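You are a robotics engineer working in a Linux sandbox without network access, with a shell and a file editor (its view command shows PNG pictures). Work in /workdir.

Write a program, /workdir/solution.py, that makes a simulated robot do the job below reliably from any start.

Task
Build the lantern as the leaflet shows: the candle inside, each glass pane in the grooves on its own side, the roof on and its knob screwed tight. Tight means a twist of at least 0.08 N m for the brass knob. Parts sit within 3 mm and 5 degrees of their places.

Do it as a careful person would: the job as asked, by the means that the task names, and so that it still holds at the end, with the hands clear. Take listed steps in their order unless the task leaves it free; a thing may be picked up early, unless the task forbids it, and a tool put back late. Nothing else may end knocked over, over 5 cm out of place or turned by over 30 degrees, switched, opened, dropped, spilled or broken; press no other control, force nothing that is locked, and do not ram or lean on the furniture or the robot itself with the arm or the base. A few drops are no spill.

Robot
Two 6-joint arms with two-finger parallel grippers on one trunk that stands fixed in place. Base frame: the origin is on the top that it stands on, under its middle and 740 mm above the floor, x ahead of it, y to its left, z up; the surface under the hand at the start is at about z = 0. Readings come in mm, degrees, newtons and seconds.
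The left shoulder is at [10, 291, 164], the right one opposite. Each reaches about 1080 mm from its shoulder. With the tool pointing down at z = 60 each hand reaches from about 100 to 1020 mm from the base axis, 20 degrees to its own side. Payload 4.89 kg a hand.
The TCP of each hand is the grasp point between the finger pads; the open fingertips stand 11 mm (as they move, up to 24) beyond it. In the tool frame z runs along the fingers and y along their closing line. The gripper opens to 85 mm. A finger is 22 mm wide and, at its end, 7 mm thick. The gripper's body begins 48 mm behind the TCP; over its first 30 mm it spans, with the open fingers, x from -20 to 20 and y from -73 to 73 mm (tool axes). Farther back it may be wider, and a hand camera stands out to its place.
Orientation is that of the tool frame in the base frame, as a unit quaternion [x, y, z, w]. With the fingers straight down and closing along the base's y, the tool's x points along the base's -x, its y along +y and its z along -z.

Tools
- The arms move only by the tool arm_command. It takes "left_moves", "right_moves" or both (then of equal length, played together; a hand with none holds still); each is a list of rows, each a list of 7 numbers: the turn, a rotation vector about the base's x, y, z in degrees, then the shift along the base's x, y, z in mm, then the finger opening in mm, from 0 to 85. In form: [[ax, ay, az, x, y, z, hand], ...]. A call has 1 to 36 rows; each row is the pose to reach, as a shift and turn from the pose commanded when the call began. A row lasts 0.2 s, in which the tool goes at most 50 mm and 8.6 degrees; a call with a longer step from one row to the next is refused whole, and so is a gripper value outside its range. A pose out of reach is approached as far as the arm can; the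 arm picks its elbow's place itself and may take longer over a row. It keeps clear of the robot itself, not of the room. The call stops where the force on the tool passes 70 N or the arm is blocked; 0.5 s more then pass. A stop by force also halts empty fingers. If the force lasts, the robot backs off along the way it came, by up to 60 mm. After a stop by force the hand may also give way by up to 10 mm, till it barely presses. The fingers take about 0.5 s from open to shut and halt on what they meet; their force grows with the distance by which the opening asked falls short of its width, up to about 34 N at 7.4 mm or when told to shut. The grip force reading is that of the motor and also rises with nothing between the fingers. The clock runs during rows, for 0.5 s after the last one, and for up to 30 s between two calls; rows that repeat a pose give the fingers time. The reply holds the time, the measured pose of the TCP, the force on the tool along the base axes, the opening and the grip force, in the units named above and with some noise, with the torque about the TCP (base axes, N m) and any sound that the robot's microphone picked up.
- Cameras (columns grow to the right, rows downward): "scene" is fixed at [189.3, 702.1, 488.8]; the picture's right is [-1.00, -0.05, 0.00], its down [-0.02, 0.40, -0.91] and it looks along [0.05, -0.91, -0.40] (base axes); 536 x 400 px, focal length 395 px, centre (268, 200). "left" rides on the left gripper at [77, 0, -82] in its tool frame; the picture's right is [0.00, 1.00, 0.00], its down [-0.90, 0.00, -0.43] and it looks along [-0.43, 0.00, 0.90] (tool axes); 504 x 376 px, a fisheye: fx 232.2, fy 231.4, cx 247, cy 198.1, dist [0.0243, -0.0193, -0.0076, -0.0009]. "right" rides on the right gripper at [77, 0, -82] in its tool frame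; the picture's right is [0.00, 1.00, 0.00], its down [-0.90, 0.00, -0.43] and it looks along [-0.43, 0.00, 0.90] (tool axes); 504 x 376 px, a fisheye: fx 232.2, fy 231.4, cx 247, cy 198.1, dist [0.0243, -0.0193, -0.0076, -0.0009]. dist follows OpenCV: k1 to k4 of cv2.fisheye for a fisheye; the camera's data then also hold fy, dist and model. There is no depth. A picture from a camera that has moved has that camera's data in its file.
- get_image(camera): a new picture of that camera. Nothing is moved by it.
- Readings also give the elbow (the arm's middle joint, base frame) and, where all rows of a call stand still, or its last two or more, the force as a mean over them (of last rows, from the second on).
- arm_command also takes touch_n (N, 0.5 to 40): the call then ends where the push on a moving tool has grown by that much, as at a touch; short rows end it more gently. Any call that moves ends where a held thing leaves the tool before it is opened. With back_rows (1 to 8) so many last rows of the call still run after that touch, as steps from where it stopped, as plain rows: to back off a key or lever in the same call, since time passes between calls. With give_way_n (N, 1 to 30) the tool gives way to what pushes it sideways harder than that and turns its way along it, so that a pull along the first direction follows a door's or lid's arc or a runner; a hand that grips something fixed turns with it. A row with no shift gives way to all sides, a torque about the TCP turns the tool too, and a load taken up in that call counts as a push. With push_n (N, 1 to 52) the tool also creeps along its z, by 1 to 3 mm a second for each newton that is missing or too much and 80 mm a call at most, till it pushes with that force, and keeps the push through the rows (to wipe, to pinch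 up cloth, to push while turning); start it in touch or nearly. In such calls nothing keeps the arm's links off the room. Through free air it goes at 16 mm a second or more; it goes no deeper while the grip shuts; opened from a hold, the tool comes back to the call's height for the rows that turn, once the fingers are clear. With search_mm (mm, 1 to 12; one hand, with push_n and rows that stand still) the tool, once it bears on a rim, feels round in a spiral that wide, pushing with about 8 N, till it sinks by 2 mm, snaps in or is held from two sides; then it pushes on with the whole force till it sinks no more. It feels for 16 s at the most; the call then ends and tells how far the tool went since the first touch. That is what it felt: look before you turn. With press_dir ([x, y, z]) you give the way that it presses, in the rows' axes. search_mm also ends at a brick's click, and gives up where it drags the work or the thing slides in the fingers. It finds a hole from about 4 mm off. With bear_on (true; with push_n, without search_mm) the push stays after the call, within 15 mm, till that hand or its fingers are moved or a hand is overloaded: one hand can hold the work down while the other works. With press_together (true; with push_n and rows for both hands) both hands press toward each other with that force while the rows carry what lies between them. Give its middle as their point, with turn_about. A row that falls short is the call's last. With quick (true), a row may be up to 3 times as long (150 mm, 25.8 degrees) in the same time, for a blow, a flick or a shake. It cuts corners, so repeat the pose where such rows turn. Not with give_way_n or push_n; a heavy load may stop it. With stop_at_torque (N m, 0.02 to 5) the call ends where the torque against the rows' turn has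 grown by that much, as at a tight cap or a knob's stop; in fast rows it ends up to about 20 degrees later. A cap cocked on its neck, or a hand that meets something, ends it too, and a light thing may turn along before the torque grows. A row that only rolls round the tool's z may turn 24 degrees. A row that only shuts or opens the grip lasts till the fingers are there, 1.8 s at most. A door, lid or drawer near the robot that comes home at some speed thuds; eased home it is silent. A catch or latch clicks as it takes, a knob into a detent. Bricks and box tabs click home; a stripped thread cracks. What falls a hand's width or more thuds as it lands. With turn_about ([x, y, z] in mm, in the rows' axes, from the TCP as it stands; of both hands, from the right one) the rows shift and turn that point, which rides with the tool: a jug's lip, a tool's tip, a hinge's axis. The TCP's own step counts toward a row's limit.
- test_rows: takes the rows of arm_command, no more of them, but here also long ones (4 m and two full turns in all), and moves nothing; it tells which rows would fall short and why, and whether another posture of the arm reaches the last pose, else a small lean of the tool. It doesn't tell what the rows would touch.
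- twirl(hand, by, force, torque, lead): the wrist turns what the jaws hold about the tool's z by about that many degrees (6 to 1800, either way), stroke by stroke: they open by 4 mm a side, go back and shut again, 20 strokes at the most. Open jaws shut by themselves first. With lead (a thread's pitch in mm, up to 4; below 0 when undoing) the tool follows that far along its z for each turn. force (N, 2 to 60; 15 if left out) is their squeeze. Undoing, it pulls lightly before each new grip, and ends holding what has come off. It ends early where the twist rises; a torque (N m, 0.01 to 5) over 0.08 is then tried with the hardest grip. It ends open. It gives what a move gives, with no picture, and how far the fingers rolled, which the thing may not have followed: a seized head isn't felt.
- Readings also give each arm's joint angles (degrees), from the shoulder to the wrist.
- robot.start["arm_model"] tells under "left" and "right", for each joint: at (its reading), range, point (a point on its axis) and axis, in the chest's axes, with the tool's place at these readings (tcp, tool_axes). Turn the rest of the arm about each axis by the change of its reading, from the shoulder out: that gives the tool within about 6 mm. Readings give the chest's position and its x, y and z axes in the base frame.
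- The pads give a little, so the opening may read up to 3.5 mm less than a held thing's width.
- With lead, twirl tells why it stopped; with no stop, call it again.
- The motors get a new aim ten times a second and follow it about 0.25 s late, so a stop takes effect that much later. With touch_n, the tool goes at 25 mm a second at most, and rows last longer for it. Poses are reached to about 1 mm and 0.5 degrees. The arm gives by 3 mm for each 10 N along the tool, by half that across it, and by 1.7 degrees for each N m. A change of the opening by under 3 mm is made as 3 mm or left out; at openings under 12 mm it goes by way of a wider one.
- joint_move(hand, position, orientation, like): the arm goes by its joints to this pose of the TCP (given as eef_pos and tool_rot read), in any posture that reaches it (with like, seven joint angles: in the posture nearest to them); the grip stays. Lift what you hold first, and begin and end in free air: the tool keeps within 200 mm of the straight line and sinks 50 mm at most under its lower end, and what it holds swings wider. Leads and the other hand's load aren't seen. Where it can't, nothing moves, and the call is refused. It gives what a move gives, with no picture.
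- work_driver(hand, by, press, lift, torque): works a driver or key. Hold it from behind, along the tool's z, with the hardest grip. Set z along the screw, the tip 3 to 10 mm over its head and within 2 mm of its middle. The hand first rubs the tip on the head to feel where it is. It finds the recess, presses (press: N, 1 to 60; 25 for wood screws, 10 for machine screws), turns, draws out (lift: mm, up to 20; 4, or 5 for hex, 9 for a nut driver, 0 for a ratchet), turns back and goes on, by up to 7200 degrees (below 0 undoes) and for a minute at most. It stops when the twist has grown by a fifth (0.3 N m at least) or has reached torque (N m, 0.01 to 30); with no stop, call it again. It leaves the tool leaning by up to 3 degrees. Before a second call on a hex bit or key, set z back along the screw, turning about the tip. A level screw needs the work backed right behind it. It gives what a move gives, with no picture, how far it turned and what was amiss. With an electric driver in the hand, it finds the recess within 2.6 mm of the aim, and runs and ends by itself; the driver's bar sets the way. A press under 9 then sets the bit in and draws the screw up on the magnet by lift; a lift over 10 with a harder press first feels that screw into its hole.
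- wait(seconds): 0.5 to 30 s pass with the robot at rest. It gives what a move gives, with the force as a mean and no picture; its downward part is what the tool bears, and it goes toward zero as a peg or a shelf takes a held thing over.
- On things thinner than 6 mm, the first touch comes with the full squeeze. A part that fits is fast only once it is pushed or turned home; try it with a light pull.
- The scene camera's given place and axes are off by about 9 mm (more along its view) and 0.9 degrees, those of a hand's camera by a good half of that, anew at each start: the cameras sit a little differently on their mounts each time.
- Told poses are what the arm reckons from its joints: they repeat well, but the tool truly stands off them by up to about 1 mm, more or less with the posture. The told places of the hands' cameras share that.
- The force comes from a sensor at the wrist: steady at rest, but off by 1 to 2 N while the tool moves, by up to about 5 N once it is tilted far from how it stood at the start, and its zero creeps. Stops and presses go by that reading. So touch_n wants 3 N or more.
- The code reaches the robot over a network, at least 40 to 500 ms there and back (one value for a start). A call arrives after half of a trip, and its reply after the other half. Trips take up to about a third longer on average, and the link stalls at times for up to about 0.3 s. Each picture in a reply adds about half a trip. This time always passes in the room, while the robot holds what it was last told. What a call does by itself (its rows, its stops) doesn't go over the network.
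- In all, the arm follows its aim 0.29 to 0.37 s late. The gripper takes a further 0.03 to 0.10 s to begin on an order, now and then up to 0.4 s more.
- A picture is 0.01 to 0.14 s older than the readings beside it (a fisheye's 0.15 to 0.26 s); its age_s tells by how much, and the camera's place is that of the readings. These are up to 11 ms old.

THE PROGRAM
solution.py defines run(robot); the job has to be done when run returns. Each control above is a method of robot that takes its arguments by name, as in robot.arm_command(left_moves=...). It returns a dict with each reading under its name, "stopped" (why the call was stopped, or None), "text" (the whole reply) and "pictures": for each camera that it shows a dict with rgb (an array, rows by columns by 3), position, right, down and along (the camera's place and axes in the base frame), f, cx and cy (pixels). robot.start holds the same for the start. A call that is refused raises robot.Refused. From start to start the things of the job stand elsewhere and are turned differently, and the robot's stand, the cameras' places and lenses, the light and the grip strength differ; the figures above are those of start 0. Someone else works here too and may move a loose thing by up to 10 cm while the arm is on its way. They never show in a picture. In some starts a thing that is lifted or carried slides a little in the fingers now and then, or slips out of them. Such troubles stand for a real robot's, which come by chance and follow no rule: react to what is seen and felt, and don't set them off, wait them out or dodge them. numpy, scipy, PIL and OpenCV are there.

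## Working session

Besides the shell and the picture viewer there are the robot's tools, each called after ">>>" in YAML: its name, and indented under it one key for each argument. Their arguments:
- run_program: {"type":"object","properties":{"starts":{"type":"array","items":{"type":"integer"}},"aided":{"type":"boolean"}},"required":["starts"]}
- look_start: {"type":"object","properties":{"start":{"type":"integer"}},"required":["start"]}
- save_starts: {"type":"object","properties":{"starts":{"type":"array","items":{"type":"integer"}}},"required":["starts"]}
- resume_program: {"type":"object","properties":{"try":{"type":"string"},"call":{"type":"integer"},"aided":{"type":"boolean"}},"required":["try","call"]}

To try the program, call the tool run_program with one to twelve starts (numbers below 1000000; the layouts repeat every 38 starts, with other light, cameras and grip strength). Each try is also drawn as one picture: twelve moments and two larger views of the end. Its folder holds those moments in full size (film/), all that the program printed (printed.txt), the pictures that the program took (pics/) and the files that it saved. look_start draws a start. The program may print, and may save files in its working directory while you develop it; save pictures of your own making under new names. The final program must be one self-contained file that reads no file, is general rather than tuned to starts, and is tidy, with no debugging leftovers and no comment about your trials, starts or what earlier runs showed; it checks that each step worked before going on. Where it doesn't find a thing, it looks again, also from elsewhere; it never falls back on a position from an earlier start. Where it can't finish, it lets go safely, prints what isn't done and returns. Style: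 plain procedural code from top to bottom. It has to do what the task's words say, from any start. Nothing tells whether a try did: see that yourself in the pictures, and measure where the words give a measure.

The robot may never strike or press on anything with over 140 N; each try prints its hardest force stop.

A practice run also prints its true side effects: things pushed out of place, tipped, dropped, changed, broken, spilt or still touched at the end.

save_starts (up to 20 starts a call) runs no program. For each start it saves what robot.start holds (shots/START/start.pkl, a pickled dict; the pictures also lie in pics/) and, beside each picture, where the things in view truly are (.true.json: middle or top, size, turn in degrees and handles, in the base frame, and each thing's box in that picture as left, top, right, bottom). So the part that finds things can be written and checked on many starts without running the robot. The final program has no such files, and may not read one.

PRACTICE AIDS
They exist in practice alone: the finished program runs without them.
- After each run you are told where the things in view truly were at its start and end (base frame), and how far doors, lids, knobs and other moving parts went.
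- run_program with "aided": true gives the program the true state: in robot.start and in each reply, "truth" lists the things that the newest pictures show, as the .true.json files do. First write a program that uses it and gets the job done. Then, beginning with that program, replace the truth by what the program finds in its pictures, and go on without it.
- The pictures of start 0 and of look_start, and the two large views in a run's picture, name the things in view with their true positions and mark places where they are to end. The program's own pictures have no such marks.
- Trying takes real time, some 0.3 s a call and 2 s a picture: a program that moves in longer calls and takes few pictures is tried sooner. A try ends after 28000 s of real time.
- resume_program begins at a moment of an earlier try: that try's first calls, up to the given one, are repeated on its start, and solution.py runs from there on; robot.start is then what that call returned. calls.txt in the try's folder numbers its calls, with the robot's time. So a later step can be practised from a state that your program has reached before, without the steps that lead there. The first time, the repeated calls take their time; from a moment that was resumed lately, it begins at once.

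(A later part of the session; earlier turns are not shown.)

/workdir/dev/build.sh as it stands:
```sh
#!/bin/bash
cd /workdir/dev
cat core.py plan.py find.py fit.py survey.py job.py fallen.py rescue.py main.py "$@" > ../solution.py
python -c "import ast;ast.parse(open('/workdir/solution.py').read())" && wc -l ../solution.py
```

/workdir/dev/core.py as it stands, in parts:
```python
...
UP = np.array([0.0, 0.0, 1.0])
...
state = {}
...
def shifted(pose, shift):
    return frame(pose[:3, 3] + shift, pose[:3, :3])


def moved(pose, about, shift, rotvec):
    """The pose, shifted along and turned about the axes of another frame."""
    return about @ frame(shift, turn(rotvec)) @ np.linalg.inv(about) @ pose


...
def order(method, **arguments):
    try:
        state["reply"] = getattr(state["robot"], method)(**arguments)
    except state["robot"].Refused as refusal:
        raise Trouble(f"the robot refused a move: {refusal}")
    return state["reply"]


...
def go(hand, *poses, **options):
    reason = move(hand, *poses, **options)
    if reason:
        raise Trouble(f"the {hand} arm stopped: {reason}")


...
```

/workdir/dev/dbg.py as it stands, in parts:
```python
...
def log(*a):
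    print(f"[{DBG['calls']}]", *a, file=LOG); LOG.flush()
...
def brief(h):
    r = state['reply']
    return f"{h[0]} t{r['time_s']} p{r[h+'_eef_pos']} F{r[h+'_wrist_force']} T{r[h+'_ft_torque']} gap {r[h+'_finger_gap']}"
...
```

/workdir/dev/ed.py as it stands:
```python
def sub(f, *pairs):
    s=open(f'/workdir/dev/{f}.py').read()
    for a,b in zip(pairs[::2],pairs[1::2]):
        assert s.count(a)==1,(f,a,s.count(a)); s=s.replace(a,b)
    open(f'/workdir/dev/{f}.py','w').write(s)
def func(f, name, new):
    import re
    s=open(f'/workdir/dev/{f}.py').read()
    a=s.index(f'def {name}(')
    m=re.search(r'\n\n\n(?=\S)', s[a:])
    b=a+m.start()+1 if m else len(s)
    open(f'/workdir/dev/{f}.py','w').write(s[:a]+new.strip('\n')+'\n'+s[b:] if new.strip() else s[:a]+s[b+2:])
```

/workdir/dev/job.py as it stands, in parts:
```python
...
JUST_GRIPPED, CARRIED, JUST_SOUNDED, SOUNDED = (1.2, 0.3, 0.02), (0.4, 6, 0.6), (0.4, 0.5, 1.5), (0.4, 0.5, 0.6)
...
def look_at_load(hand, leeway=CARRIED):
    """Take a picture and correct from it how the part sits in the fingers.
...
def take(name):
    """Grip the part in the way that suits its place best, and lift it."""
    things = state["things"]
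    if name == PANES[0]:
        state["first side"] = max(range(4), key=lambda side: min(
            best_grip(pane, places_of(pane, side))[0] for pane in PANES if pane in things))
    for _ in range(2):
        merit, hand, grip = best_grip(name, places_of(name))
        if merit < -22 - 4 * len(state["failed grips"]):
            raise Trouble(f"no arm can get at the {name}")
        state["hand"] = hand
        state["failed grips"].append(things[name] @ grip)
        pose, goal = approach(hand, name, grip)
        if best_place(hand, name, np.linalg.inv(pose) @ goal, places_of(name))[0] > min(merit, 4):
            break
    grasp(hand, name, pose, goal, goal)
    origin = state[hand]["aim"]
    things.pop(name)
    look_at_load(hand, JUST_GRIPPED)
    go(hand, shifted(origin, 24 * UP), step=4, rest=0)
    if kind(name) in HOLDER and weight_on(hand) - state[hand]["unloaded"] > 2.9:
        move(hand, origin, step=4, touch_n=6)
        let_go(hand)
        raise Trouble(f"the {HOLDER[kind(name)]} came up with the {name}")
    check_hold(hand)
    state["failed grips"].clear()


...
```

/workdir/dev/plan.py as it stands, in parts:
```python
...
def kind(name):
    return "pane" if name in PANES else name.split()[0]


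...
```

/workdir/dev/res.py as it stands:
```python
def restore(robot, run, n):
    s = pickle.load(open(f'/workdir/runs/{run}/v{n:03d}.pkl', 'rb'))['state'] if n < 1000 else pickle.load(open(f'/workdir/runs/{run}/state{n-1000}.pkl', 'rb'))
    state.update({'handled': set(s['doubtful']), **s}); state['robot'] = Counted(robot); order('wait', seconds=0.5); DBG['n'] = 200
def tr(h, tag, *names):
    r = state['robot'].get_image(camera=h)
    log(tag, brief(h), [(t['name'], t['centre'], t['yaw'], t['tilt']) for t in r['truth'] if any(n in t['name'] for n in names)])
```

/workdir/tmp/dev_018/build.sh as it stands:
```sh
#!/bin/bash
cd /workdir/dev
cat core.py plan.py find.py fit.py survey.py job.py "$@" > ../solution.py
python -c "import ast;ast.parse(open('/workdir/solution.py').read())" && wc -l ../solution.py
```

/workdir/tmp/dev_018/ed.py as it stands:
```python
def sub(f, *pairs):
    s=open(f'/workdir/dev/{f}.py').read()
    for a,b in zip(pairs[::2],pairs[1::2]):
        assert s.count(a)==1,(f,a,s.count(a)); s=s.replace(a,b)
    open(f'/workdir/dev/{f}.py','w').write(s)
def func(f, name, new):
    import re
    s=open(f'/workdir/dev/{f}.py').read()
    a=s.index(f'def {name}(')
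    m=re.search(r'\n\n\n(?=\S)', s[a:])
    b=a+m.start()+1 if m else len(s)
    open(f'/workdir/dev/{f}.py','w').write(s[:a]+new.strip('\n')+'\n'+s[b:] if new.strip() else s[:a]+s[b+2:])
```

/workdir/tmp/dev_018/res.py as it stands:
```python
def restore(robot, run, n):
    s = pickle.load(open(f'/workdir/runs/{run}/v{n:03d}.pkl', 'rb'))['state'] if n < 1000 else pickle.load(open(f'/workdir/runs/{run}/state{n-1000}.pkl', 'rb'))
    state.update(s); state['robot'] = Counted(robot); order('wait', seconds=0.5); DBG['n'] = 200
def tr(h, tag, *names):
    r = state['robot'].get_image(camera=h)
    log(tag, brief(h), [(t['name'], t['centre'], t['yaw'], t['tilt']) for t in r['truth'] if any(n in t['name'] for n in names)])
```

View /workdir/tmp/a.png

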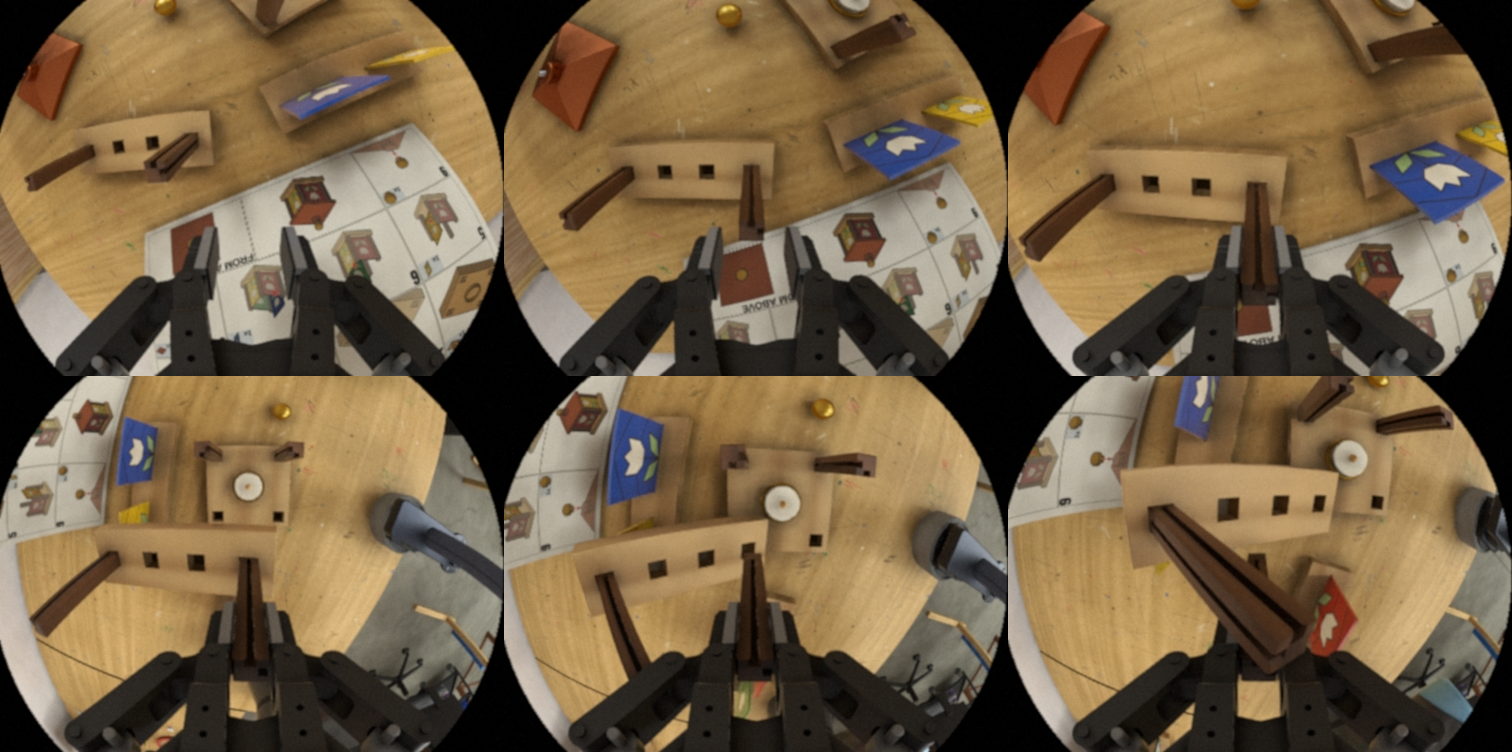

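```bash
cd /workdir/dev; cat core.py
```

```text
from itertools import product

import cv2
import numpy as np
from scipy.ndimage import gaussian_filter1d
from scipy.optimize import least_squares
from scipy.spatial.transform import Rotation

HANDS = ("left", "right")
SIDE = {"left": 1, "right": -1}
OTHER = {"left": "right", "right": "left"}
DOWN = np.diag([-1.0, 1.0, -1.0])
UP = np.array([0.0, 0.0, 1.0])
CAMERA_AT = np.array([77.0, 0.0, -82.0])

PANES = ("red", "yellow", "green", "blue")
POSTS = ("post 1", "post 2", "post 3", "post 4")
PARTS = ("candle", *POSTS, *PANES, "roof", "knob")
COLOURS = (*PANES, "white", "dark", "walnut", "copper", "brass", "wood")

state = {}


class Trouble(Exception):
    """A step did not work out."""


# ---------------------------------------------------------------- geometry

def vec(*values):
    return np.array(values, float)


def at_height(point, z):
    return vec(point[0], point[1], z)


def wrap(angle, period=360.0):
    return (angle + period / 2) % period - period / 2


def turn(rotvec):
    return Rotation.from_rotvec(rotvec, degrees=True).as_matrix()


def turn_of(matrix):
    return Rotation.from_matrix(matrix).as_rotvec(degrees=True)


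def spin(yaw):
    return turn([0.0, 0.0, yaw])


def heading(direction):
    return float(np.degrees(np.arctan2(direction[1], direction[0])))


def frame(position, axes=None):
    pose = np.eye(4)
    pose[:3, 3] = position
    if axes is not None:
        pose[:3, :3] = axes
    return pose


def standing(position, yaw=0.0):
    return frame(position, spin(yaw))


def pointing_down(position, yaw):
    return frame(position, spin(yaw) @ DOWN)


def shifted(pose, shift):
    return frame(pose[:3, 3] + shift, pose[:3, :3])


def moved(pose, about, shift, rotvec):
    """The pose, shifted along and turned about the axes of another frame."""
    return about @ frame(shift, turn(rotvec)) @ np.linalg.inv(about) @ pose


def at_level(pose, z):
    return frame(at_height(pose[:3, 3], z), pose[:3, :3])


def raised(pose, z):
    """The pose, lifted to the height z if it is below it."""
    return at_level(pose, max(z, pose[2, 3]))


def apply(pose, points):
    return np.asarray(points, float) @ pose[:3, :3].T + pose[:3, 3]


def ring(radius, z, count=8, first=0.0):
    angles = np.radians(first + 360 * np.arange(count) / count)
    return np.stack([radius * np.cos(angles), radius * np.sin(angles), np.full(count, float(z))], 1)


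def lattice(*axes):
    return np.array(list(product(*axes)), float)


def yaw_of(pose):
    return heading(pose[:3, 0])


def lean_of(pose):
    return float(np.degrees(np.arccos(min(1.0, abs(pose[2, 2])))))


SOCKETS = [standing(spin(yaw) @ vec(-45, -45, 4), yaw) for yaw in (0, 90, 180, 270)]


def gap_between(a, b):
    return np.linalg.norm(a[:3, 3] - b[:3, 3]), np.linalg.norm(turn_of(a[:3, :3] @ b[:3, :3].T))


# ---------------------------------------------------------------- moving the arms

def order(method, **arguments):
    try:
        state["reply"] = getattr(state["robot"], method)(**arguments)
    except state["robot"].Refused as refusal:
        raise Trouble(f"the robot refused a move: {refusal}")
    return state["reply"]


def reading(hand, name):
    return np.array(state["reply"][hand + "_" + name], float)


def tool_pose(hand):
    return frame(reading(hand, "eef_pos"), Rotation.from_quat(reading(hand, "tool_rot")).as_matrix())


def row_to(aim, pose, gap):
    rotation = turn_of(pose[:3, :3] @ aim[:3, :3].T)
    return [float(v) for v in (*rotation, *(pose[:3, 3] - aim[:3, 3]), gap)]


def steps_between(a, b, step, swing=8.0):
    rotation = turn_of(b[:3, :3] @ a[:3, :3].T)
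    shift = b[:3, 3] - a[:3, 3]
    count = max(1, int(np.ceil(max(np.linalg.norm(shift) / step, np.linalg.norm(rotation) / swing))))
    return [frame(a[:3, 3] + shift * k / count, turn(rotation * k / count) @ a[:3, :3])
            for k in range(1, count + 1)]


def move(hand, *poses, gap=None, step=40.0, rest=1, **options):
    """Take the tool through the poses in straight lines; returns why it stopped, or None."""
    arm = state[hand]
    arm["gap"] = arm["gap"] if gap is None else gap
    path = [arm["aim"]]
    for pose in poses or [arm["aim"]]:
        path += steps_between(path[-1], pose, step)
    path = path[1:] + [path[-1]] * rest
    for first in range(0, len(path), 36):
        part = path[first:first + 36]
        rows = [row_to(arm["aim"], pose, arm["gap"]) for pose in part]
        reply = order("arm_command", **{hand + "_moves": rows}, **options)
        off, twist = gap_between(tool_pose(hand), part[-1])
        short = off > 6 or twist > 3
        if reply["stopped"] or short:
            arm["aim"] = tool_pose(hand)
            return reply["stopped"] or "it fell short"
        arm["aim"] = part[-1]
    return None


def go(hand, *poses, **options):
    reason = move(hand, *poses, **options)
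    if reason:
        raise Trouble(f"the {hand} arm stopped: {reason}")


# ---------------------------------------------------------------- cameras

def axes_of(picture):
    u, _, v = np.linalg.svd(np.stack([picture["right"], picture["down"], picture["along"]], 1))
    return u @ v


def corrected(picture, fix):
    """The camera of a picture with the found errors of its mount and lens taken out."""
    return {"rgb": picture["rgb"], "picture": picture,
            "pose": frame(picture["position"], axes_of(picture)) @ frame(fix[:3], turn(fix[3:6])),
            "focal": vec(picture["f"], picture["fy"]) * (1 + fix[6] / 100),
            "centre": vec(picture["cx"], picture["cy"]) + fix[7:9],
            "dist": np.asarray(picture["dist"], float) + [fix[9] / 100, 0, 0, 0]}


def project(view, points):
    local = (np.asarray(points, float) - view["pose"][:3, 3]) @ view["pose"][:3, :3]
    radius = np.hypot(local[..., 0], local[..., 1]) + 1e-9
    angle = np.arctan2(radius, local[..., 2])
    bent = angle * np.polyval([*view["dist"][::-1], 1], np.minimum(angle, 1.35) ** 2)
    return view["centre"] + view["focal"] * local[..., :2] * (bent / radius)[..., None]


def rays(view, pixels):
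    flat = (np.asarray(pixels, float) - view["centre"]) / view["focal"]
    bent = np.linalg.norm(flat, axis=-1) + 1e-9
    angle = bent
    for _ in range(5):
        angle = bent / np.polyval([*view["dist"][::-1], 1], np.minimum(angle, 1.35) ** 2)
    local = np.concatenate([flat * (np.sin(angle) / bent)[..., None], np.cos(angle)[..., None]], -1)
    return local @ view["pose"][:3, :3].T


def on_level(view, pixels, z):
    origin, way = view["pose"][:3, 3], rays(view, pixels)
    return origin + way * ((z - origin[2]) / np.minimum(way[..., 2], -1e-3))[..., None]


def sample(image, pixels, smooth=cv2.INTER_LINEAR):
    pixels = np.asarray(pixels, np.float32)
    return cv2.remap(image, pixels[..., 0], pixels[..., 1], smooth)


def level_grid(centre, half, pitch, z):
    xs, ys = (middle + np.arange(-reach, reach + pitch / 2, pitch) for middle, reach in zip(centre, half * np.ones(2)))
    return np.stack(np.broadcast_arrays(xs[None, :], ys[:, None], float(z)), -1)


def unhidden(view, points, screens=()):
    """Which points lie in the picture, clear of the hand's own fingers and of the given blocks."""
    pixels = project(view, points)
    height, width = view["rgb"].shape[:2]
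    inside = (np.abs(pixels - [width / 2, height / 2]) < [width / 2 - 4, height / 2 - 4]).all(-1)
    inside &= np.linalg.norm(pixels - [width / 2, height / 2], axis=-1) < 0.48 * width
    to_tool = np.linalg.inv(view["tool"])
    eye, local = apply(to_tool, view["pose"][:3, 3]), apply(to_tool, points)
    tips = 26 - 13 * (view["gap"] / 85) ** 2
    for x in (12.0, 0.0, -12.0):
        share = (eye[0] - x) / np.maximum(eye[0] - local[..., 0], 1e-6)
        cut = eye + (local - eye) * share[..., None]
        fingers = (np.abs(cut[..., 1]) > view["gap"] / 2 - 1) & (np.abs(cut[..., 1]) < 75) & (cut[..., 2] < tips)
        inside &= ~((share < 1) & (fingers | (cut[..., 2] < -40)))
    for pose, (x, y, low, high) in screens:
        eye = (view["pose"][:3, 3] - pose[:3, 3]) @ pose[:3, :3]
        way = (points - view["pose"][:3, 3]) @ pose[:3, :3] + 1e-9
        near, far = (vec(-x, -y, low) + 0.5 - eye) / way, (vec(x, y, high) - 0.5 - eye) / way
        enter, leave = np.minimum(near, far).max(-1), np.maximum(near, far).min(-1)
        inside &= ~((enter < np.minimum(leave, 1)) & (leave > 0))
    return inside


def look(hand):
    order("wait", seconds=0.5)
    picture = state["robot"].get_image(camera=hand)["pictures"][hand]
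    tool = frame(reading(hand, "eef_pos"), axes_of(picture) @ state[hand]["mount"])
    view = corrected({**picture, "position": apply(tool, CAMERA_AT)}, state[hand]["fix"])
    held = state[hand]["held"]
    load = {held["name"]: tool @ np.linalg.inv(held["grip"])} if held else {}
    return {**view, "tool": tool, "gap": float(reading(hand, "finger_gap")), "load": load}


def table_grain(view, grid):
    """The table's fine markings as seen from above, and where they can be trusted."""
    rgb = view["rgb"].astype(np.float32)
    woody = ((rgb[..., 0] > 60) & (rgb[..., 0] > 1.2 * rgb[..., 2])).astype(np.uint8)
    woody = cv2.erode(cv2.morphologyEx(woody, cv2.MORPH_CLOSE, np.ones((5, 5))), np.ones((5, 5)))
    pixels = project(view, grid)
    grain = sample(np.log(rgb.mean(2) + 8), pixels, cv2.INTER_CUBIC)
    offset = grid - view["pose"][:3, 3]
    steep = np.hypot(offset[..., 0], offset[..., 1]) < -1.15 * offset[..., 2]
    usable = sample(woody, pixels, cv2.INTER_NEAREST) * steep
    return cv2.GaussianBlur(grain, (0, 0), 1) - cv2.GaussianBlur(grain, (0, 0), 4), usable


def match_grain(first, second, grid, reach):
    """Pairs of table points at which two top views show the same marking."""
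    half = 14
    rim = half + reach + 1
    usable = np.zeros_like(first[1])
    usable[rim:-rim, rim:-rim] = cv2.erode(first[1] & second[1], np.ones((33, 33)))[rim:-rim, rim:-rim]
    corners = cv2.goodFeaturesToTrack(first[0], 250, 0.003, 14, mask=usable, blockSize=9)
    pairs = []
    for x, y in [] if corners is None else corners[:, 0].astype(int):
        window = second[0][y - rim + 1:y + rim, x - rim + 1:x + rim]
        score = cv2.matchTemplate(window, first[0][y - half:y + half + 1, x - half:x + half + 1], cv2.TM_CCOEFF_NORMED)
        _, best, _, (i, j) = cv2.minMaxLoc(score)
        if best < 0.7 or min(i, j) == 0 or max(i, j) == 2 * reach:
            continue
        s = score[j - 1:j + 2, i - 1:i + 2]
        skew = (s[2, 2] + s[0, 0] - s[2, 0] - s[0, 2]) / 4
        curve = np.array([[s[1, 0] + s[1, 2] - 2 * best, skew], [skew, s[0, 1] + s[2, 1] - 2 * best]])
        if np.linalg.eigvalsh(curve)[1] < -0.03:
            slide = vec(i, j) - reach - np.linalg.solve(curve, [(s[1, 2] - s[1, 0]) / 2, (s[2, 1] - s[0, 1]) / 2])
            pairs.append([grid[y, x], grid[y, x] + vec(*slide, 0)])
    return np.array(pairs).reshape(-1, 2, 3)


def calibrate(views):
    """Errors of a hand camera's mount and lens, from views of the table that have to agree.

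    Also returns at how many points the views agree that were taken with the hand turned differently.
    """
    spread = vec(3, 3, 6, 0.6, 0.6, 0.6, 3, 3, 3, 3, 0.15, 0.15)
    grid = level_grid(np.mean([view["tool"][:3, 3] for view in views], 0), 330, 1.0, 0)

    def adjusted(fix):
        result = [corrected(view["picture"], fix) for view in views]
        for new, view in zip(result, views):
            pivot = view["tool"][:3, 3]
            new["pose"] = frame(pivot, turn([fix[10], fix[11], 0])) @ frame(-pivot) @ new["pose"]
        return result

    def misfit(fix):
        cameras = adjusted(fix)
        apart = np.concatenate([(on_level(cameras[i], a, 0) - on_level(cameras[j], b, 0))[:, :2].ravel()
                                for i, j, a, b in links])
        return np.r_[np.sign(apart) * np.sqrt(np.log1p((apart / scatter) ** 2)), 3 * fix / spread]

    fix = np.zeros(12)
    for reach, scatter in ((50, 5.0), (8, 1.5), (4, 0.6), (2, 0.3)):
        cameras = adjusted(fix)
        grains = [table_grain(camera, grid) for camera in cameras]
        links = []
        for j in range(len(views)):
            for i in range(j):
                pairs = match_grain(grains[i], grains[j], grid, reach)
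                links.append((i, j, project(cameras[i], pairs[:, 0]), project(cameras[j], pairs[:, 1])))
        solved = least_squares(misfit, fix, x_scale=spread, max_nfev=25)
        fix = solved.x
    turned = np.concatenate([np.full(len(a), gap_between(views[i]["tool"], views[j]["tool"])[1] > 45) for i, j, a, _ in links])
    return fix, int((turned & (np.abs(solved.fun[:-12]).reshape(-1, 2) < 1).all(1)).sum())
```

```bash
cd /workdir/dev; cat plan.py
```

```text
# ---------------------------------------------------------------- keeping clear

BLOCKS = {"base": [(60, 60, 0, 22)], "candle": [(17, 17, 0, 33)], "knob": [(12, 12, 0, 26)],
          "roof": [(60, 60, 0, 14), (35, 35, 0, 26), (13, 13, 0, 64)], "post": [(8, 8, 0, 130)],
          "pane": [(41, 2, 0, 108)], "rack": [(32, 32, 0, 22)], "tray": [(57, 30, 0, 20)],
          "leaflet": [(210, 165, -130, 0)]}
STAND = [(frame([0, 0, 0]), (48, 48, 0, 60)), (frame([0, 0, 0]), (76, 27, 60, 112)),
         (frame([0, 0, 100], turn([0, -15, 0])), (22, 15, 0, 800))]


def kind(name):
    return "pane" if name in PANES else name.split()[0]


def arm_points(hand, poses):
    """Shoulder, elbow, wrist points and sideways direction for tool poses, and how far inside its range the arm is."""
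    side, shoulder = SIDE[hand], state[hand]["shoulder"]
    along = poses[:, :3, 2]
    wrist = poses[:, :3, 3] - 242 * along
    offset = wrist - shoulder
    radius = np.hypot(offset[:, 0], offset[:, 1])
    azimuth = np.arctan2(offset[:, 1], offset[:, 0]) + side * np.arcsin(np.minimum(1, 134 / radius))
    ahead = np.stack([np.cos(azimuth), np.sin(azimuth), 0 * azimuth], 1)
    inward = side * np.cross(ahead, UP)
    link = side * np.cross(inward, along)
    bent = np.linalg.norm(link, axis=1)
    link /= bent[:, None] + 1e-9
    forearm = wrist - 100 * link - 134 * inward
    span = np.linalg.norm(forearm - shoulder, axis=1)
    rise = np.arctan2(forearm[:, 2] - shoulder[2], ((forearm - shoulder) * ahead).sum(1))
    rise += np.arccos(np.clip((span ** 2 + 425 ** 2 - 392 ** 2) / (850 * span), -1, 1))
    elbow = shoulder + 425 * (np.cos(rise)[:, None] * ahead + np.sin(rise)[:, None] * UP)
    roll = np.degrees(np.arccos(np.clip(-(poses[:, :3, 0] * link).sum(1), -1, 1)))
    slack = np.min([radius - 155, 812 - span, span - 150, 3 * (171 - roll), 200 * (bent - 0.55),
                    3 * (110 - np.degrees(np.abs(azimuth)))], 0)
    return shoulder + 0 * elbow, elbow, forearm, wrist, inward, slack


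def beads(a, b, radius, count):
    """Spheres (x, y, z, radius) strung from a to b."""
    centres = np.stack([a + (b - a) * t for t in np.linspace(0, 1, count)], -2)
    return np.concatenate([centres, np.full(centres.shape[:-1] + (1,), float(radius))], -1)


def hand_spheres(gap):
    tips = 24 - 13 * (gap / 85) ** 2
    spheres = [(0, 0, -122, 40), (0, 0, -160, 42), (0, 0, -200, 42), (80, 0, -88, 27), (52, 0, -120, 20), (0, 0, -70, 22)]
    spheres += [(-44, y, -96, 20) for y in (-18, 0, 18)]
    for side in (-1, 1):
        spheres += [(x, side * (gap / 2 + 5), tips - 6, 6) for x in (-6, 6)]
        spheres += [(x, side * (gap / 2 + 8), tips - 18, 8) for x in (-4, 4)]
        spheres += [(0, side * (gap / 2 + 12), -18, 14), (0, side * (gap / 4 + 33), -45, 19), (0, side * 45, -72, 22),
                    (0, side * 22, -85, 24)]
    return np.array(spheres, float)


def arm_spheres(hand, poses, gap, load=()):
    """Spheres around the shoulder, the rest of the arm and the hand with its load, and the arm's slack."""
    shoulder, elbow, forearm, wrist, inward, slack = arm_points(hand, poses)
    upper = np.concatenate([beads(shoulder - 120 * UP, shoulder, 68, 4),
                            beads(shoulder + 55 * inward, shoulder + 165 * inward, 62, 4),
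                            beads(shoulder + 138 * inward, elbow + 138 * inward, 54, 9)], 1)
    lower = np.concatenate([beads(elbow + 20 * inward, elbow + 150 * inward, 58, 3), beads(elbow, forearm, 46, 9),
                            beads(forearm, forearm + 134 * inward, 46, 4), beads(forearm + 134 * inward, wrist, 46, 3)], 1)
    pieces = [hand_spheres(gap)] + ([np.array(load)] if len(load) else [])
    tool = np.concatenate([np.broadcast_to(piece, (len(poses), *piece.shape[-2:])) for piece in pieces], 1)
    tool[..., :3] = np.einsum("nij,nkj->nki", poses[:, :3, :3], tool[..., :3]) + poses[:, None, :3, 3]
    return upper, lower, tool, slack


def blocks(things, without=()):
    return [(pose, size) for name, pose in things.items() if name not in without for size in BLOCKS[kind(name)]]


def from_blocks(spheres, listed):
    """Least distance of each row of spheres from the blocks."""
    least = np.full(spheres.shape[:-1], np.inf)
    for pose, (x, y, low, high) in listed:
        local = (spheres[..., :3] - pose[:3, 3]) @ pose[:3, :3] - [0, 0, (low + high) / 2]
        least = np.minimum(least, np.linalg.norm(np.maximum(np.abs(local) - [x, y, (high - low) / 2], 0), axis=-1))
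    return (least - spheres[..., 3]).min(-1)


def from_spheres(a, b):
    apart = np.linalg.norm(a[:, :, None, :3] - b[:, None, :, :3], axis=-1)
    return (apart - a[:, :, None, 3] - b[:, None, :, 3]).min((1, 2))


def clearance(hand, poses, gap, without=(), load=()):
    """How much room is left at each pose; below zero it is out of reach or touches something."""
    upper, lower, tool, slack = arm_spheres(hand, np.array(poses), gap, load)
    other = state[OTHER[hand]]
    pose, opening, margin = (other["aim"], other["gap"], 0) if other["held"] else (parked(OTHER[hand]), 85, 20)
    neighbour = np.concatenate(arm_spheres(OTHER[hand], pose[None], opening)[:3], 1)
    arm = np.concatenate([upper[:, 4:], lower], 1)
    bulk = np.concatenate([lower, tool[:, tool[0, :, 3] > 10]], 1)
    return np.min([slack, (bulk[..., 2] - bulk[..., 3]).min(1), from_blocks(arm, blocks(state["things"]) + STAND) - 4,
                   from_blocks(tool, blocks(state["things"], without) + STAND),
                   from_spheres(tool, upper) - 18, from_spheres(np.concatenate([arm, tool], 1), neighbour) - margin], 0)


def corners_of(listed):
    """The corners of blocks and the middles of their upper and lower edges."""
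    return np.concatenate([apply(pose, lattice([-x, 0, x], [-y, 0, y], [low, high])) for pose, (x, y, low, high) in listed])


def load_spheres(name, grip):
    corners = corners_of(blocks({name: np.linalg.inv(grip)}))
    return np.c_[corners, np.full(len(corners), 5.0)]


def hang_of(pose, load):
    """How far the fingers or their load reach below the tool."""
    return max([26.0] + [-(pose[:3, :3] @ sphere[:3])[2] for sphere in load])


def travel_height(hang):
    """Height of the tool at which what hangs below it passes over all the parts."""
    return corners_of(blocks(state["things"], ["leaflet"]) + STAND[:2])[:, 2].max() + 28 + hang


def load_of(hand):
    held = state[hand]["held"]
    return load_spheres(held["name"], held["grip"]) if held else ()


def swing(start, goal, vias, extra):
    """Poses along straight legs, the tool turning about the vertical the short way plus extra degrees."""
    angle = wrap(heading(goal[:3, 1]) - heading(start[:3, 1])) + extra
    rest = turn_of(spin(-angle) @ goal[:3, :3] @ start[:3, :3].T)
    corners = np.array([start[:3, 3], *vias, goal[:3, 3]])
    marks = np.r_[0, np.cumsum(np.linalg.norm(np.diff(corners, axis=0), axis=1) + 1e-6)]
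    count = 1 + int(max(marks[-1] / 38, (abs(angle) + np.linalg.norm(rest)) / 7.5))
    return [frame([np.interp(t * marks[-1], marks, corners[:, k]) for k in range(3)],
                  spin(angle * t) @ turn(rest * t) @ start[:3, :3]) for t in np.linspace(0, 1, count + 1)]


def travel(hand, goal, gap=None):
    """Go up, over everything and down to the goal by the route that leaves most room."""
    arm = state[hand]
    if gap_between(goal, parked(hand))[0] > 10:
        make_way_for(hand)
    if np.linalg.norm((goal - arm["aim"])[:2, 3]) < 6 and gap_between(goal, arm["aim"])[1] < 5:
        return go(hand, goal, gap=gap)
    load = load_of(hand)
    level = travel_height(max(hang_of(arm["aim"], load), hang_of(goal, load)))
    routes = []
    for height in (level, level + 70, level + 150):
        for vias in ([], [(320, 0)], [(280, 120 * SIDE[hand])], [(330, -150 * SIDE[hand])], [(430, 150 * SIDE[hand])]):
            for extra in (0, 360, -360):
                path = swing(raised(arm["aim"], height), raised(goal, height), [at_height(v, height) for v in vias], extra)
                room = clearance(hand, path, max(arm["gap"], gap or 0), load=load)
                cost = 0.05 * len(path) + 0.01 * (height - level) + 0.1 * np.maximum(-room, 0).sum()
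                routes.append((min(room.min(), 15) - cost, room, path))
        if max(route[1].min() for route in routes) > 8:
            break
    _, room, path = max(routes, key=lambda route: route[0])
    if room.min() < min(-6, max(-16, min(room[0], room[-1]) - 2)):
        raise Trouble(f"no free way for the {hand} arm")
    go(hand, path[0], rest=0)
    go(hand, *path[1:], goal, gap=gap)


def parked(hand):
    return pointing_down([190, 170 * SIDE[hand], 640], 0)


def make_way_for(hand):
    other = OTHER[hand]
    if not state[other]["held"] and gap_between(state[other]["aim"], parked(other))[0] > 10:
        travel(other, parked(other))
```

```bash
cd /workdir/dev; cat > y.py <<'E'
MODE='A'
def run(robot):
    try:
        restore(robot,'056_start182',39); h='left'
        origin=state[h]['aim']
        order('wait',seconds=0.6); tr(h,'gripped','post holder')
        if MODE=='B':
            part=origin @ np.linalg.inv(state[h]['held']['grip'])
            for a in (3,-3,1.5,-1.5,0):
                go(h, moved(origin,part,[0,0,0],[0,0,a]),rest=2); tr(h,f'twist {a}','post holder')
        for z in (4,8,16,24,40):
            go(h,shifted(origin,z*UP),step=4,rest=0)
            for k in range(2):
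                order('wait',seconds=0.6); log(z,brief(h))
            tr(h,f'up {z}','post holder')
    except Exception: log('END crash',traceback.format_exc())
E
./build.sh dbg.py res.py y.py
```

```text
1984 ../solution.py
```

>>> resume_program:
  try: "056_start182"
  call: 197
  aided: true

```text
start 182: the program ran to its end; ended at 321 s after 23 calls; force stops 0; side effects: lantern post1 is still touched; picture: runs/057_start182/film.png
truly, at the start (base frame, mm): lantern base middle [259.0, 38.0, 15.0], turned -73.0 degrees; grooved post middle [414.0, -120.0, 71.0], turned 70.0 degrees; grooved post middle [398.0, -165.0, 71.0], turned 160.0 degrees; grooved post middle [381.0, -210.0, 71.0], turned 70.0 degrees; grooved post middle [365.0, -255.0, 71.0], turned 160.0 degrees; battery candle middle [143.0, -142.0, 17.0], turned -24.0 degrees; glass pane middle [219.0, 213.0, 60.0], turned -89.0 degrees; glass pane middle [395.0, 139.0, 60.0], turned -83.0 degrees; glass pane middle [216.0, 327.0, 60.0], turned -89.0 degrees; glass pane middle [412.0, 26.0, 60.0], turned -83.0 degrees; copper roof middle [202.0, -296.0, 32.0], turned -56.0 degrees; brass knob middle [247.0, -86.0, 13.0], turned -53.0 degrees; lantern leaflet middle [595.0, -42.0, 133.0], turned -87.0 degrees; post holder middle [389.0, -188.0, 11.0], turned -110.0 degrees; pane holder middle [404.0, 83.0, 10.0], turned -83.0 degrees
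truly, at the end (base frame, mm): lantern base middle [259.0, 38.0, 15.0], turned -73.0 degrees; grooved post middle [412.0, -119.0, 110.0], turned 75.0 degrees; grooved post middle [315.0, 8.0, 69.0], turned 107.0 degrees; grooved post middle [229.0, -18.0, 69.0], turned 17.0 degrees; grooved post middle [373.0, -265.0, 81.0], turned 165.0 degrees; battery candle middle [259.0, 38.0, 39.0], turned -7.0 degrees; glass pane middle [219.0, 213.0, 60.0], turned -89.0 degrees; glass pane middle [395.0, 139.0, 60.0], turned -83.0 degrees; glass pane middle [216.0, 327.0, 60.0], turned -89.0 degrees; glass pane middle [412.0, 26.0, 60.0], turned -83.0 degrees; copper roof middle [202.0, -296.0, 32.0], turned -56.0 degrees; brass knob middle [247.0, -86.0, 13.0], turned -53.0 degrees; post holder middle [394.0, -186.0, 34.0], turned -105.0 degrees; lantern leaflet middle [595.0, -42.0, 133.0], turned -87.0 degrees; pane holder middle [404.0, 83.0, 10.0], turned -83.0 degrees
```

```bash
cd /workdir/dev; cut -c1-220 ../runs/057_start182/log.txt; sed -i "s/^MODE='A'/MODE='B'/" y.py; ./build.sh dbg.py res.py y.py
```

```text
[3] gripped l t303.9 p[412.6, -119.4, 116.5] F[0.6, 0.2, 1.2] T[-0.04, 0.1, -0.03] gap 15.9 [('post holder', [390.0, -188.0, 11.0], -109.0, 0)]
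[5] 4 l t306.0 p[412.7, -119.4, 119.5] F[0.0, -0.3, -1.8] T[0.1, 0.06, -0.05] gap 15.9
[6] 4 l t307.1 p[412.7, -119.4, 119.5] F[0.4, 0.0, -1.4] T[0.04, 0.1, -0.04] gap 15.9
[7] up 4 l t307.1 p[412.7, -119.4, 119.5] F[0.4, 0.0, -1.4] T[0.04, 0.1, -0.04] gap 15.9 [('post holder', [390.0, -188.0, 12.0], -109.0, 1)]
[9] 8 l t309.2 p[412.5, -119.3, 123.6] F[0.4, 0.5, -2.0] T[0.0, 0.12, -0.05] gap 15.9
[10] 8 l t310.3 p[412.5, -119.3, 123.6] F[0.4, 0.6, -2.2] T[-0.03, 0.1, -0.04] gap 15.9
[11] up 8 l t310.3 p[412.5, -119.3, 123.6] F[0.4, 0.6, -2.2] T[-0.03, 0.1, -0.04] gap 15.9 [('post holder', [390.0, -188.0, 14.0], -108.0, 2)]
[13] 16 l t312.6 p[412.1, -119.0, 132.1] F[0.0, 0.1, -1.7] T[0.01, 0.09, -0.04] gap 15.9
[14] 16 l t313.8 p[412.1, -118.9, 132.1] F[0.2, -0.1, -1.6] T[0.05, 0.11, -0.03] gap 15.9
[15] up 16 l t313.8 p[412.1, -118.9, 132.1] F[0.2, -0.1, -1.6] T[0.05, 0.11, -0.03] gap 15.9 [('post holder', [392.0, -188.0, 19.0], -106.0, 5)]
[17] 24 l t316.1 p[411.9, -119.2, 139.6] F[1.1, 0.0, -2.1] T[0.1, 0.17, -0.03] gap 15.9
[18] 24 l t317.2 p[411.9, -119.2, 139.6] F[0.8, 0.2, -2.0] T[0.08, 0.12, -0.03] gap 15.9
[19] up 24 l t317.2 p[411.9, -119.2, 139.6] F[0.8, 0.2, -2.0] T[0.08, 0.12, -0.03] gap 15.9 [('post holder', [394.0, -187.0, 22.0], -105.0, 7)]
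[21] 40 l t319.9 p[412.1, -118.7, 155.1] F[0.5, 0.2, -1.9] T[0.1, 0.06, -0.02] gap 15.9
[22] 40 l t321.0 p[412.1, -118.7, 155.1] F[0.5, 0.2, -2.4] T[0.09, 0.07, -0.02] gap 15.9
[23] up 40 l t321.0 p[412.1, -118.7, 155.1] F[0.5, 0.2, -2.4] T[0.09, 0.07, -0.02] gap 15.9 [('post holder', [394.0, -186.0, 34.0], -105.0, 9)]
1984 ../solution.py
```

>>> resume_program:
  try: "056_start182"
  call: 197
  aided: true

```text
start 182: the program ran to its end; ended at 328 s after 33 calls; force stops 0; side effects: lantern post1 is still touched; picture: runs/058_start182/film.png
truly, at the start (base frame, mm): lantern base middle [259.0, 38.0, 15.0], turned -73.0 degrees; grooved post middle [414.0, -120.0, 71.0], turned 70.0 degrees; grooved post middle [398.0, -165.0, 71.0], turned 160.0 degrees; grooved post middle [381.0, -210.0, 71.0], turned 70.0 degrees; grooved post middle [365.0, -255.0, 71.0], turned 160.0 degrees; battery candle middle [143.0, -142.0, 17.0], turned -24.0 degrees; glass pane middle [219.0, 213.0, 60.0], turned -89.0 degrees; glass pane middle [395.0, 139.0, 60.0], turned -83.0 degrees; glass pane middle [216.0, 327.0, 60.0], turned -89.0 degrees; glass pane middle [412.0, 26.0, 60.0], turned -83.0 degrees; copper roof middle [202.0, -296.0, 32.0], turned -56.0 degrees; brass knob middle [247.0, -86.0, 13.0], turned -53.0 degrees; lantern leaflet middle [595.0, -42.0, 133.0], turned -87.0 degrees; post holder middle [389.0, -188.0, 11.0], turned -110.0 degrees; pane holder middle [404.0, 83.0, 10.0], turned -83.0 degrees
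truly, at the end (base frame, mm): lantern base middle [259.0, 38.0, 15.0], turned -73.0 degrees; grooved post middle [413.0, -119.0, 110.0], turned 75.0 degrees; grooved post middle [315.0, 8.0, 69.0], turned 107.0 degrees; grooved post middle [229.0, -18.0, 69.0], turned 17.0 degrees; grooved post middle [372.0, -258.0, 71.0], turned 163.0 degrees; battery candle middle [259.0, 38.0, 39.0], turned -7.0 degrees; glass pane middle [219.0, 213.0, 60.0], turned -89.0 degrees; glass pane middle [395.0, 139.0, 60.0], turned -83.0 degrees; glass pane middle [216.0, 327.0, 60.0], turned -89.0 degrees; glass pane middle [412.0, 26.0, 60.0], turned -83.0 degrees; copper roof middle [202.0, -296.0, 32.0], turned -56.0 degrees; brass knob middle [247.0, -86.0, 13.0], turned -53.0 degrees; post holder middle [393.0, -189.0, 11.0], turned -106.0 degrees; lantern leaflet middle [595.0, -42.0, 133.0], turned -87.0 degrees; pane holder middle [404.0, 83.0, 10.0], turned -83.0 degrees
```

```bash
cd /workdir/dev; cut -c1-220 ../runs/058_start182/log.txt
```

```text
[3] gripped l t303.9 p[412.5, -119.6, 116.5] F[0.6, 0.0, 1.3] T[-0.01, 0.1, -0.03] gap 15.9 [('post holder', [390.0, -188.0, 11.0], -109.0, 0)]
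[5] twist 3 l t305.2 p[412.4, -119.6, 116.5] F[0.1, -0.2, 0.4] T[0.05, 0.06, -0.08] gap 15.9 [('post holder', [393.0, -189.0, 11.0], -106.0, 0)]
[7] twist -3 l t306.5 p[412.5, -119.6, 116.5] F[0.8, 0.1, 0.8] T[0.01, 0.14, 0.0] gap 15.9 [('post holder', [393.0, -189.0, 11.0], -106.0, 0)]
[9] twist 1.5 l t307.8 p[412.5, -119.6, 116.5] F[0.3, 0.5, 0.1] T[-0.09, 0.06, -0.01] gap 15.9 [('post holder', [393.0, -189.0, 11.0], -106.0, 0)]
[11] twist -1.5 l t309.2 p[412.5, -119.6, 116.5] F[0.5, 0.0, 0.1] T[0.01, 0.09, 0.0] gap 15.9 [('post holder', [393.0, -189.0, 11.0], -106.0, 0)]
[13] twist 0 l t310.5 p[412.5, -119.6, 116.5] F[0.6, -0.1, -0.2] T[0.03, 0.08, 0.0] gap 15.9 [('post holder', [393.0, -189.0, 11.0], -106.0, 0)]
[15] 4 l t312.6 p[412.9, -119.5, 119.1] F[0.7, 0.3, -1.1] T[-0.04, 0.12, 0.01] gap 15.9
[16] 4 l t313.7 p[412.8, -119.5, 119.1] F[0.4, 0.1, -0.9] T[-0.01, 0.09, 0.01] gap 15.9
[17] up 4 l t313.7 p[412.8, -119.5, 119.1] F[0.4, 0.1, -0.9] T[-0.01, 0.09, 0.01] gap 15.9 [('post holder', [393.0, -189.0, 11.0], -106.0, 0)]
[19] 8 l t315.8 p[412.8, -119.2, 124.0] F[0.9, 0.0, -0.4] T[0.0, 0.13, -0.01] gap 15.9
[20] 8 l t317.0 p[412.8, -119.2, 124.0] F[1.3, 0.2, -0.7] T[-0.03, 0.19, -0.01] gap 15.9
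[21] up 8 l t317.0 p[412.8, -119.2, 124.0] F[1.3, 0.2, -0.7] T[-0.03, 0.19, -0.01] gap 15.9 [('post holder', [393.0, -189.0, 11.0], -106.0, 0)]
[23] 16 l t319.2 p[412.7, -119.0, 132.3] F[0.7, 0.3, 0.2] T[-0.03, 0.12, -0.02] gap 15.9
[24] 16 l t320.4 p[412.7, -119.0, 132.3] F[0.6, 0.3, 0.0] T[-0.04, 0.1, -0.02] gap 15.9
[25] up 16 l t320.4 p[412.7, -119.0, 132.3] F[0.6, 0.3, 0.0] T[-0.04, 0.1, -0.02] gap 15.9 [('post holder', [393.0, -189.0, 11.0], -106.0, 0)]
[27] 24 l t322.7 p[412.6, -118.9, 140.2] F[0.9, -0.1, -0.7] T[0.02, 0.17, 0.0] gap 15.9
[28] 24 l t323.8 p[412.6, -118.9, 140.2] F[0.4, -0.2, -0.4] T[0.03, 0.09, 0.0] gap 15.9
[29] up 24 l t323.8 p[412.6, -118.9, 140.2] F[0.4, -0.2, -0.4] T[0.03, 0.09, 0.0] gap 15.9 [('post holder', [393.0, -189.0, 11.0], -106.0, 0)]
[31] 40 l t326.5 p[412.8, -119.1, 156.0] F[0.4, 0.1, 0.0] T[-0.02, 0.09, -0.01] gap 15.9
[32] 40 l t327.7 p[412.8, -119.1, 156.0] F[0.3, 0.2, -0.2] T[-0.03, 0.08, 0.0] gap 15.9
[33] up 40 l t327.7 p[412.8, -119.1, 156.0] F[0.3, 0.2, -0.2] T[-0.03, 0.08, 0.0] gap 15.9 [('post holder', [393.0, -189.0, 11.0], -106.0, 0)]
```

```bash
cd /workdir/dev; python - <<'E'
from ed import *
sub('job','''    look_at_load(hand, JUST_GRIPPED)
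    go(hand, shifted(origin, 24 * UP), step=4, rest=0)
''','''    look_at_load(hand, JUST_GRIPPED)
    if kind(name) == "post":
        go(hand, *[moved(origin, pose, [0, 0, 0], [0, 0, yaw]) for yaw in np.repeat((3, -3, 1.5, 0), 3)])
    go(hand, shifted(origin, 24 * UP), step=4, rest=0)
''','''"""Grip the part in the way that suits its place best, and lift it."""''','''"""Grip the part in the way that suits its place best, and lift it; a post is first twisted loose in its rack."""''')
E
cd ..; grep -E "peck|PRINT|SOUND|sounded" runs/056_start183/log.txt | sed -E 's/ T\[[^]]*\]//' | cut -c1-150; grep -E "PRINT|STOP|TAKE|plan|ODD" runs/056_start189/log.txt | cut -c1-170 | head -30
```

```text
[100]   peck candle off [-0.2  0.1] -> above 1.3 l t179.1 p[180.0, 136.5, 52.0] F[0.5, 0.3, 0.5] gap 36.7
[139]   peck post 1 off [ 0.5 -0.1] -> above 17.6 l t232.5 p[215.6, 83.6, 132.1] F[0.3, 0.1, 0.6] gap 15.9
[148]   peck post 1 off [2.6 0.2] -> above 17.6 l t243.9 p[212.6, 84.6, 132.1] F[0.1, 0.1, 0.3] gap 15.9
[157]   peck post 1 off [-2. -1.] -> above 17.8 l t255.3 p[216.9, 82.6, 132.3] F[0.2, -0.4, 1.2] gap 15.9
[166]   peck post 1 off [-0.   1.3] -> above 17.6 l t266.7 p[215.4, 85.5, 132.1] F[0.4, -0.3, 0.7] gap 15.9
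[175]   peck post 1 off [-0.5 -1.5] -> above 17.8 l t278.0 p[215.4, 82.7, 132.3] F[0.2, -0.3, 0.6] gap 15.9
[184]   peck post 1 off [ 0.3 -0.6] -> above 17.6 l t289.4 p[214.5, 83.7, 132.1] F[-0.1, -0.6, 0.7] gap 15.9
[193] SOUND [ -0.51   0.99 110.91] y90.09 l[-0.01  0.16]
[199]   sounded [ -0.53   1.14 110.39] y90.09 l[-0.01  0.16] l t312.3 p[278.9, 80.3, 170.0] F[-0.2, -0.4, -0.2] gap 15.9
[213]   peck post 1 off [-0.8 -0.5] -> above 15.7 l t332.4 p[216.6, 83.5, 130.1] F[0.4, 0.3, -0.6] gap 15.9
[222]   peck post 1 off [4.3 0.3] -> above 17.8 l t343.7 p[210.9, 84.5, 132.2] F[0.5, -0.1, 1.0] gap 15.9
[226]   peck post 1 off [-4.6 -0.3] -> above 17.9 l t349.6 p[219.9, 83.8, 132.3] F[0.4, 0.2, 0.9] gap 15.9
[235]   peck post 1 off [1.6 1.1] -> above 17.9 l t361.0 p[214.7, 85.4, 132.3] F[0.2, -0.2, 1.1] gap 15.9
[239]   peck post 1 off [-2.  -2.3] -> above 18.1 l t366.8 p[217.6, 81.2, 132.5] F[0.2, 0.0, 1.0] gap 15.9
[248]   peck post 1 off [ 1.9 -2.1] -> above 17.8 l t378.1 p[213.2, 83.2, 132.2] F[-0.1, -0.1, 0.9] gap 15.9
[257]   peck post 1 off [-2.1  1.1] -> above -0.2 l t392.8 p[217.4, 84.2, 114.2] F[0.3, -0.2, 0.6] gap 15.9
[296]   peck post 2 off [-0.1 -0.2] -> above -0.3 l t447.1 p[232.4, 173.3, 114.4] F[0.4, 0.0, 1.1] gap 15.9
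[335]   peck post 3 off [0.1 0.4] -> above 0.2 l t502.3 p[129.3, 100.4, 114.2] F[0.6, -0.5, 0.4] gap 15.9
[364] SOUND [  0.68  -0.02 117.3 ] y-89.93 l[-0.22 -0.26]
[370]   sounded [  0.75  -0.02 117.2 ] y-89.90 l[-0.28 -0.26] l t553.9 p[160.0, 39.8, 176.6] F[0.2, -0.3, -0.9] gap 15.9
[384]   peck post 4 off [-0.3 -0.2] -> above 0.1 l t577.2 p[143.8, 187.7, 121.3] F[0.6, -0.4, 0.2] gap 15.9
[427]   peck red off [ 0.3 -0.2] -> above 1.4 l t650.0 p[225.9, 129.3, 115.6] F[0.2, -0.6, 0.4] gap 2.7
[475]   peck yellow off [-0.4  0.7] -> above 1.2 l t725.9 p[188.1, 180.3, 116.2] F[0.5, -0.2, 0.2] gap 2.7
[517]   peck green off [-0.6  0. ] -> above -0.0 l t801.5 p[137.6, 147.6, 115.6] F[0.8, -0.2, 1.6] gap 2.7
[559]   peck blue off [-0. -0.] -> above 1.5 l t869.9 p[172.9, 91.7, 116.2] F[0.6, 0.0, 0.5] gap 2.7
[593]   peck roof off [-0.4 -0.7] -> above -0.7 l t915.0 p[181.3, 136.0, 181.1] F[0.9, 0.2, -1.9] gap 28.1
[628]   peck knob off [-0.1 -0.6] -> above 0.1 l t959.0 p[180.9, 135.4, 210.1] F[0.4, -0.3, 0.6] gap 25.7
[672] PRINT The lantern is built and its knob is tight.
[68] TAKE candle cpu 54
[68]   plan candle 12.0 left lean 0
[76] PRINT At the candle: the candle is not where it was.
[111] TAKE candle cpu 81
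[111]   plan candle 5.2 right lean 0
[117] PRINT At the candle: the right arm stopped: it fell short.
[152] TAKE candle cpu 108
[152]   plan candle 4.7 left lean 15
[189] TAKE post 1 cpu 110
[189]   plan post 1 11.3 left lean 0
[229] TAKE post 2 cpu 112
[229]   plan post 2 11.8 left lean 0
[268] TAKE post 3 cpu 114
[268]   plan post 3 11.4 left lean 0
[326] TAKE post 4 cpu 116
[326]   plan post 4 11.8 left lean 0
[334]   plan post 4 11.0 left lean 0
[368] TAKE red cpu 120
[368]   plan yellow 11.6 left lean 0
[368]   plan green 11.5 left lean 0
[368]   plan blue 11.6 left lean 0
[368]   plan yellow 11.6 left lean 0
[368]   plan green 11.5 left lean 0
[368]   plan blue 11.6 left lean 0
[368]   plan yellow 11.6 left lean 0
[368]   plan green 11.5 left lean 0
[368]   plan blue 11.6 left lean 0
[368]   plan yellow 11.6 left lean 0
[368]   plan green 11.5 left lean 0
[368]   plan blue 11.6 left lean 0
```

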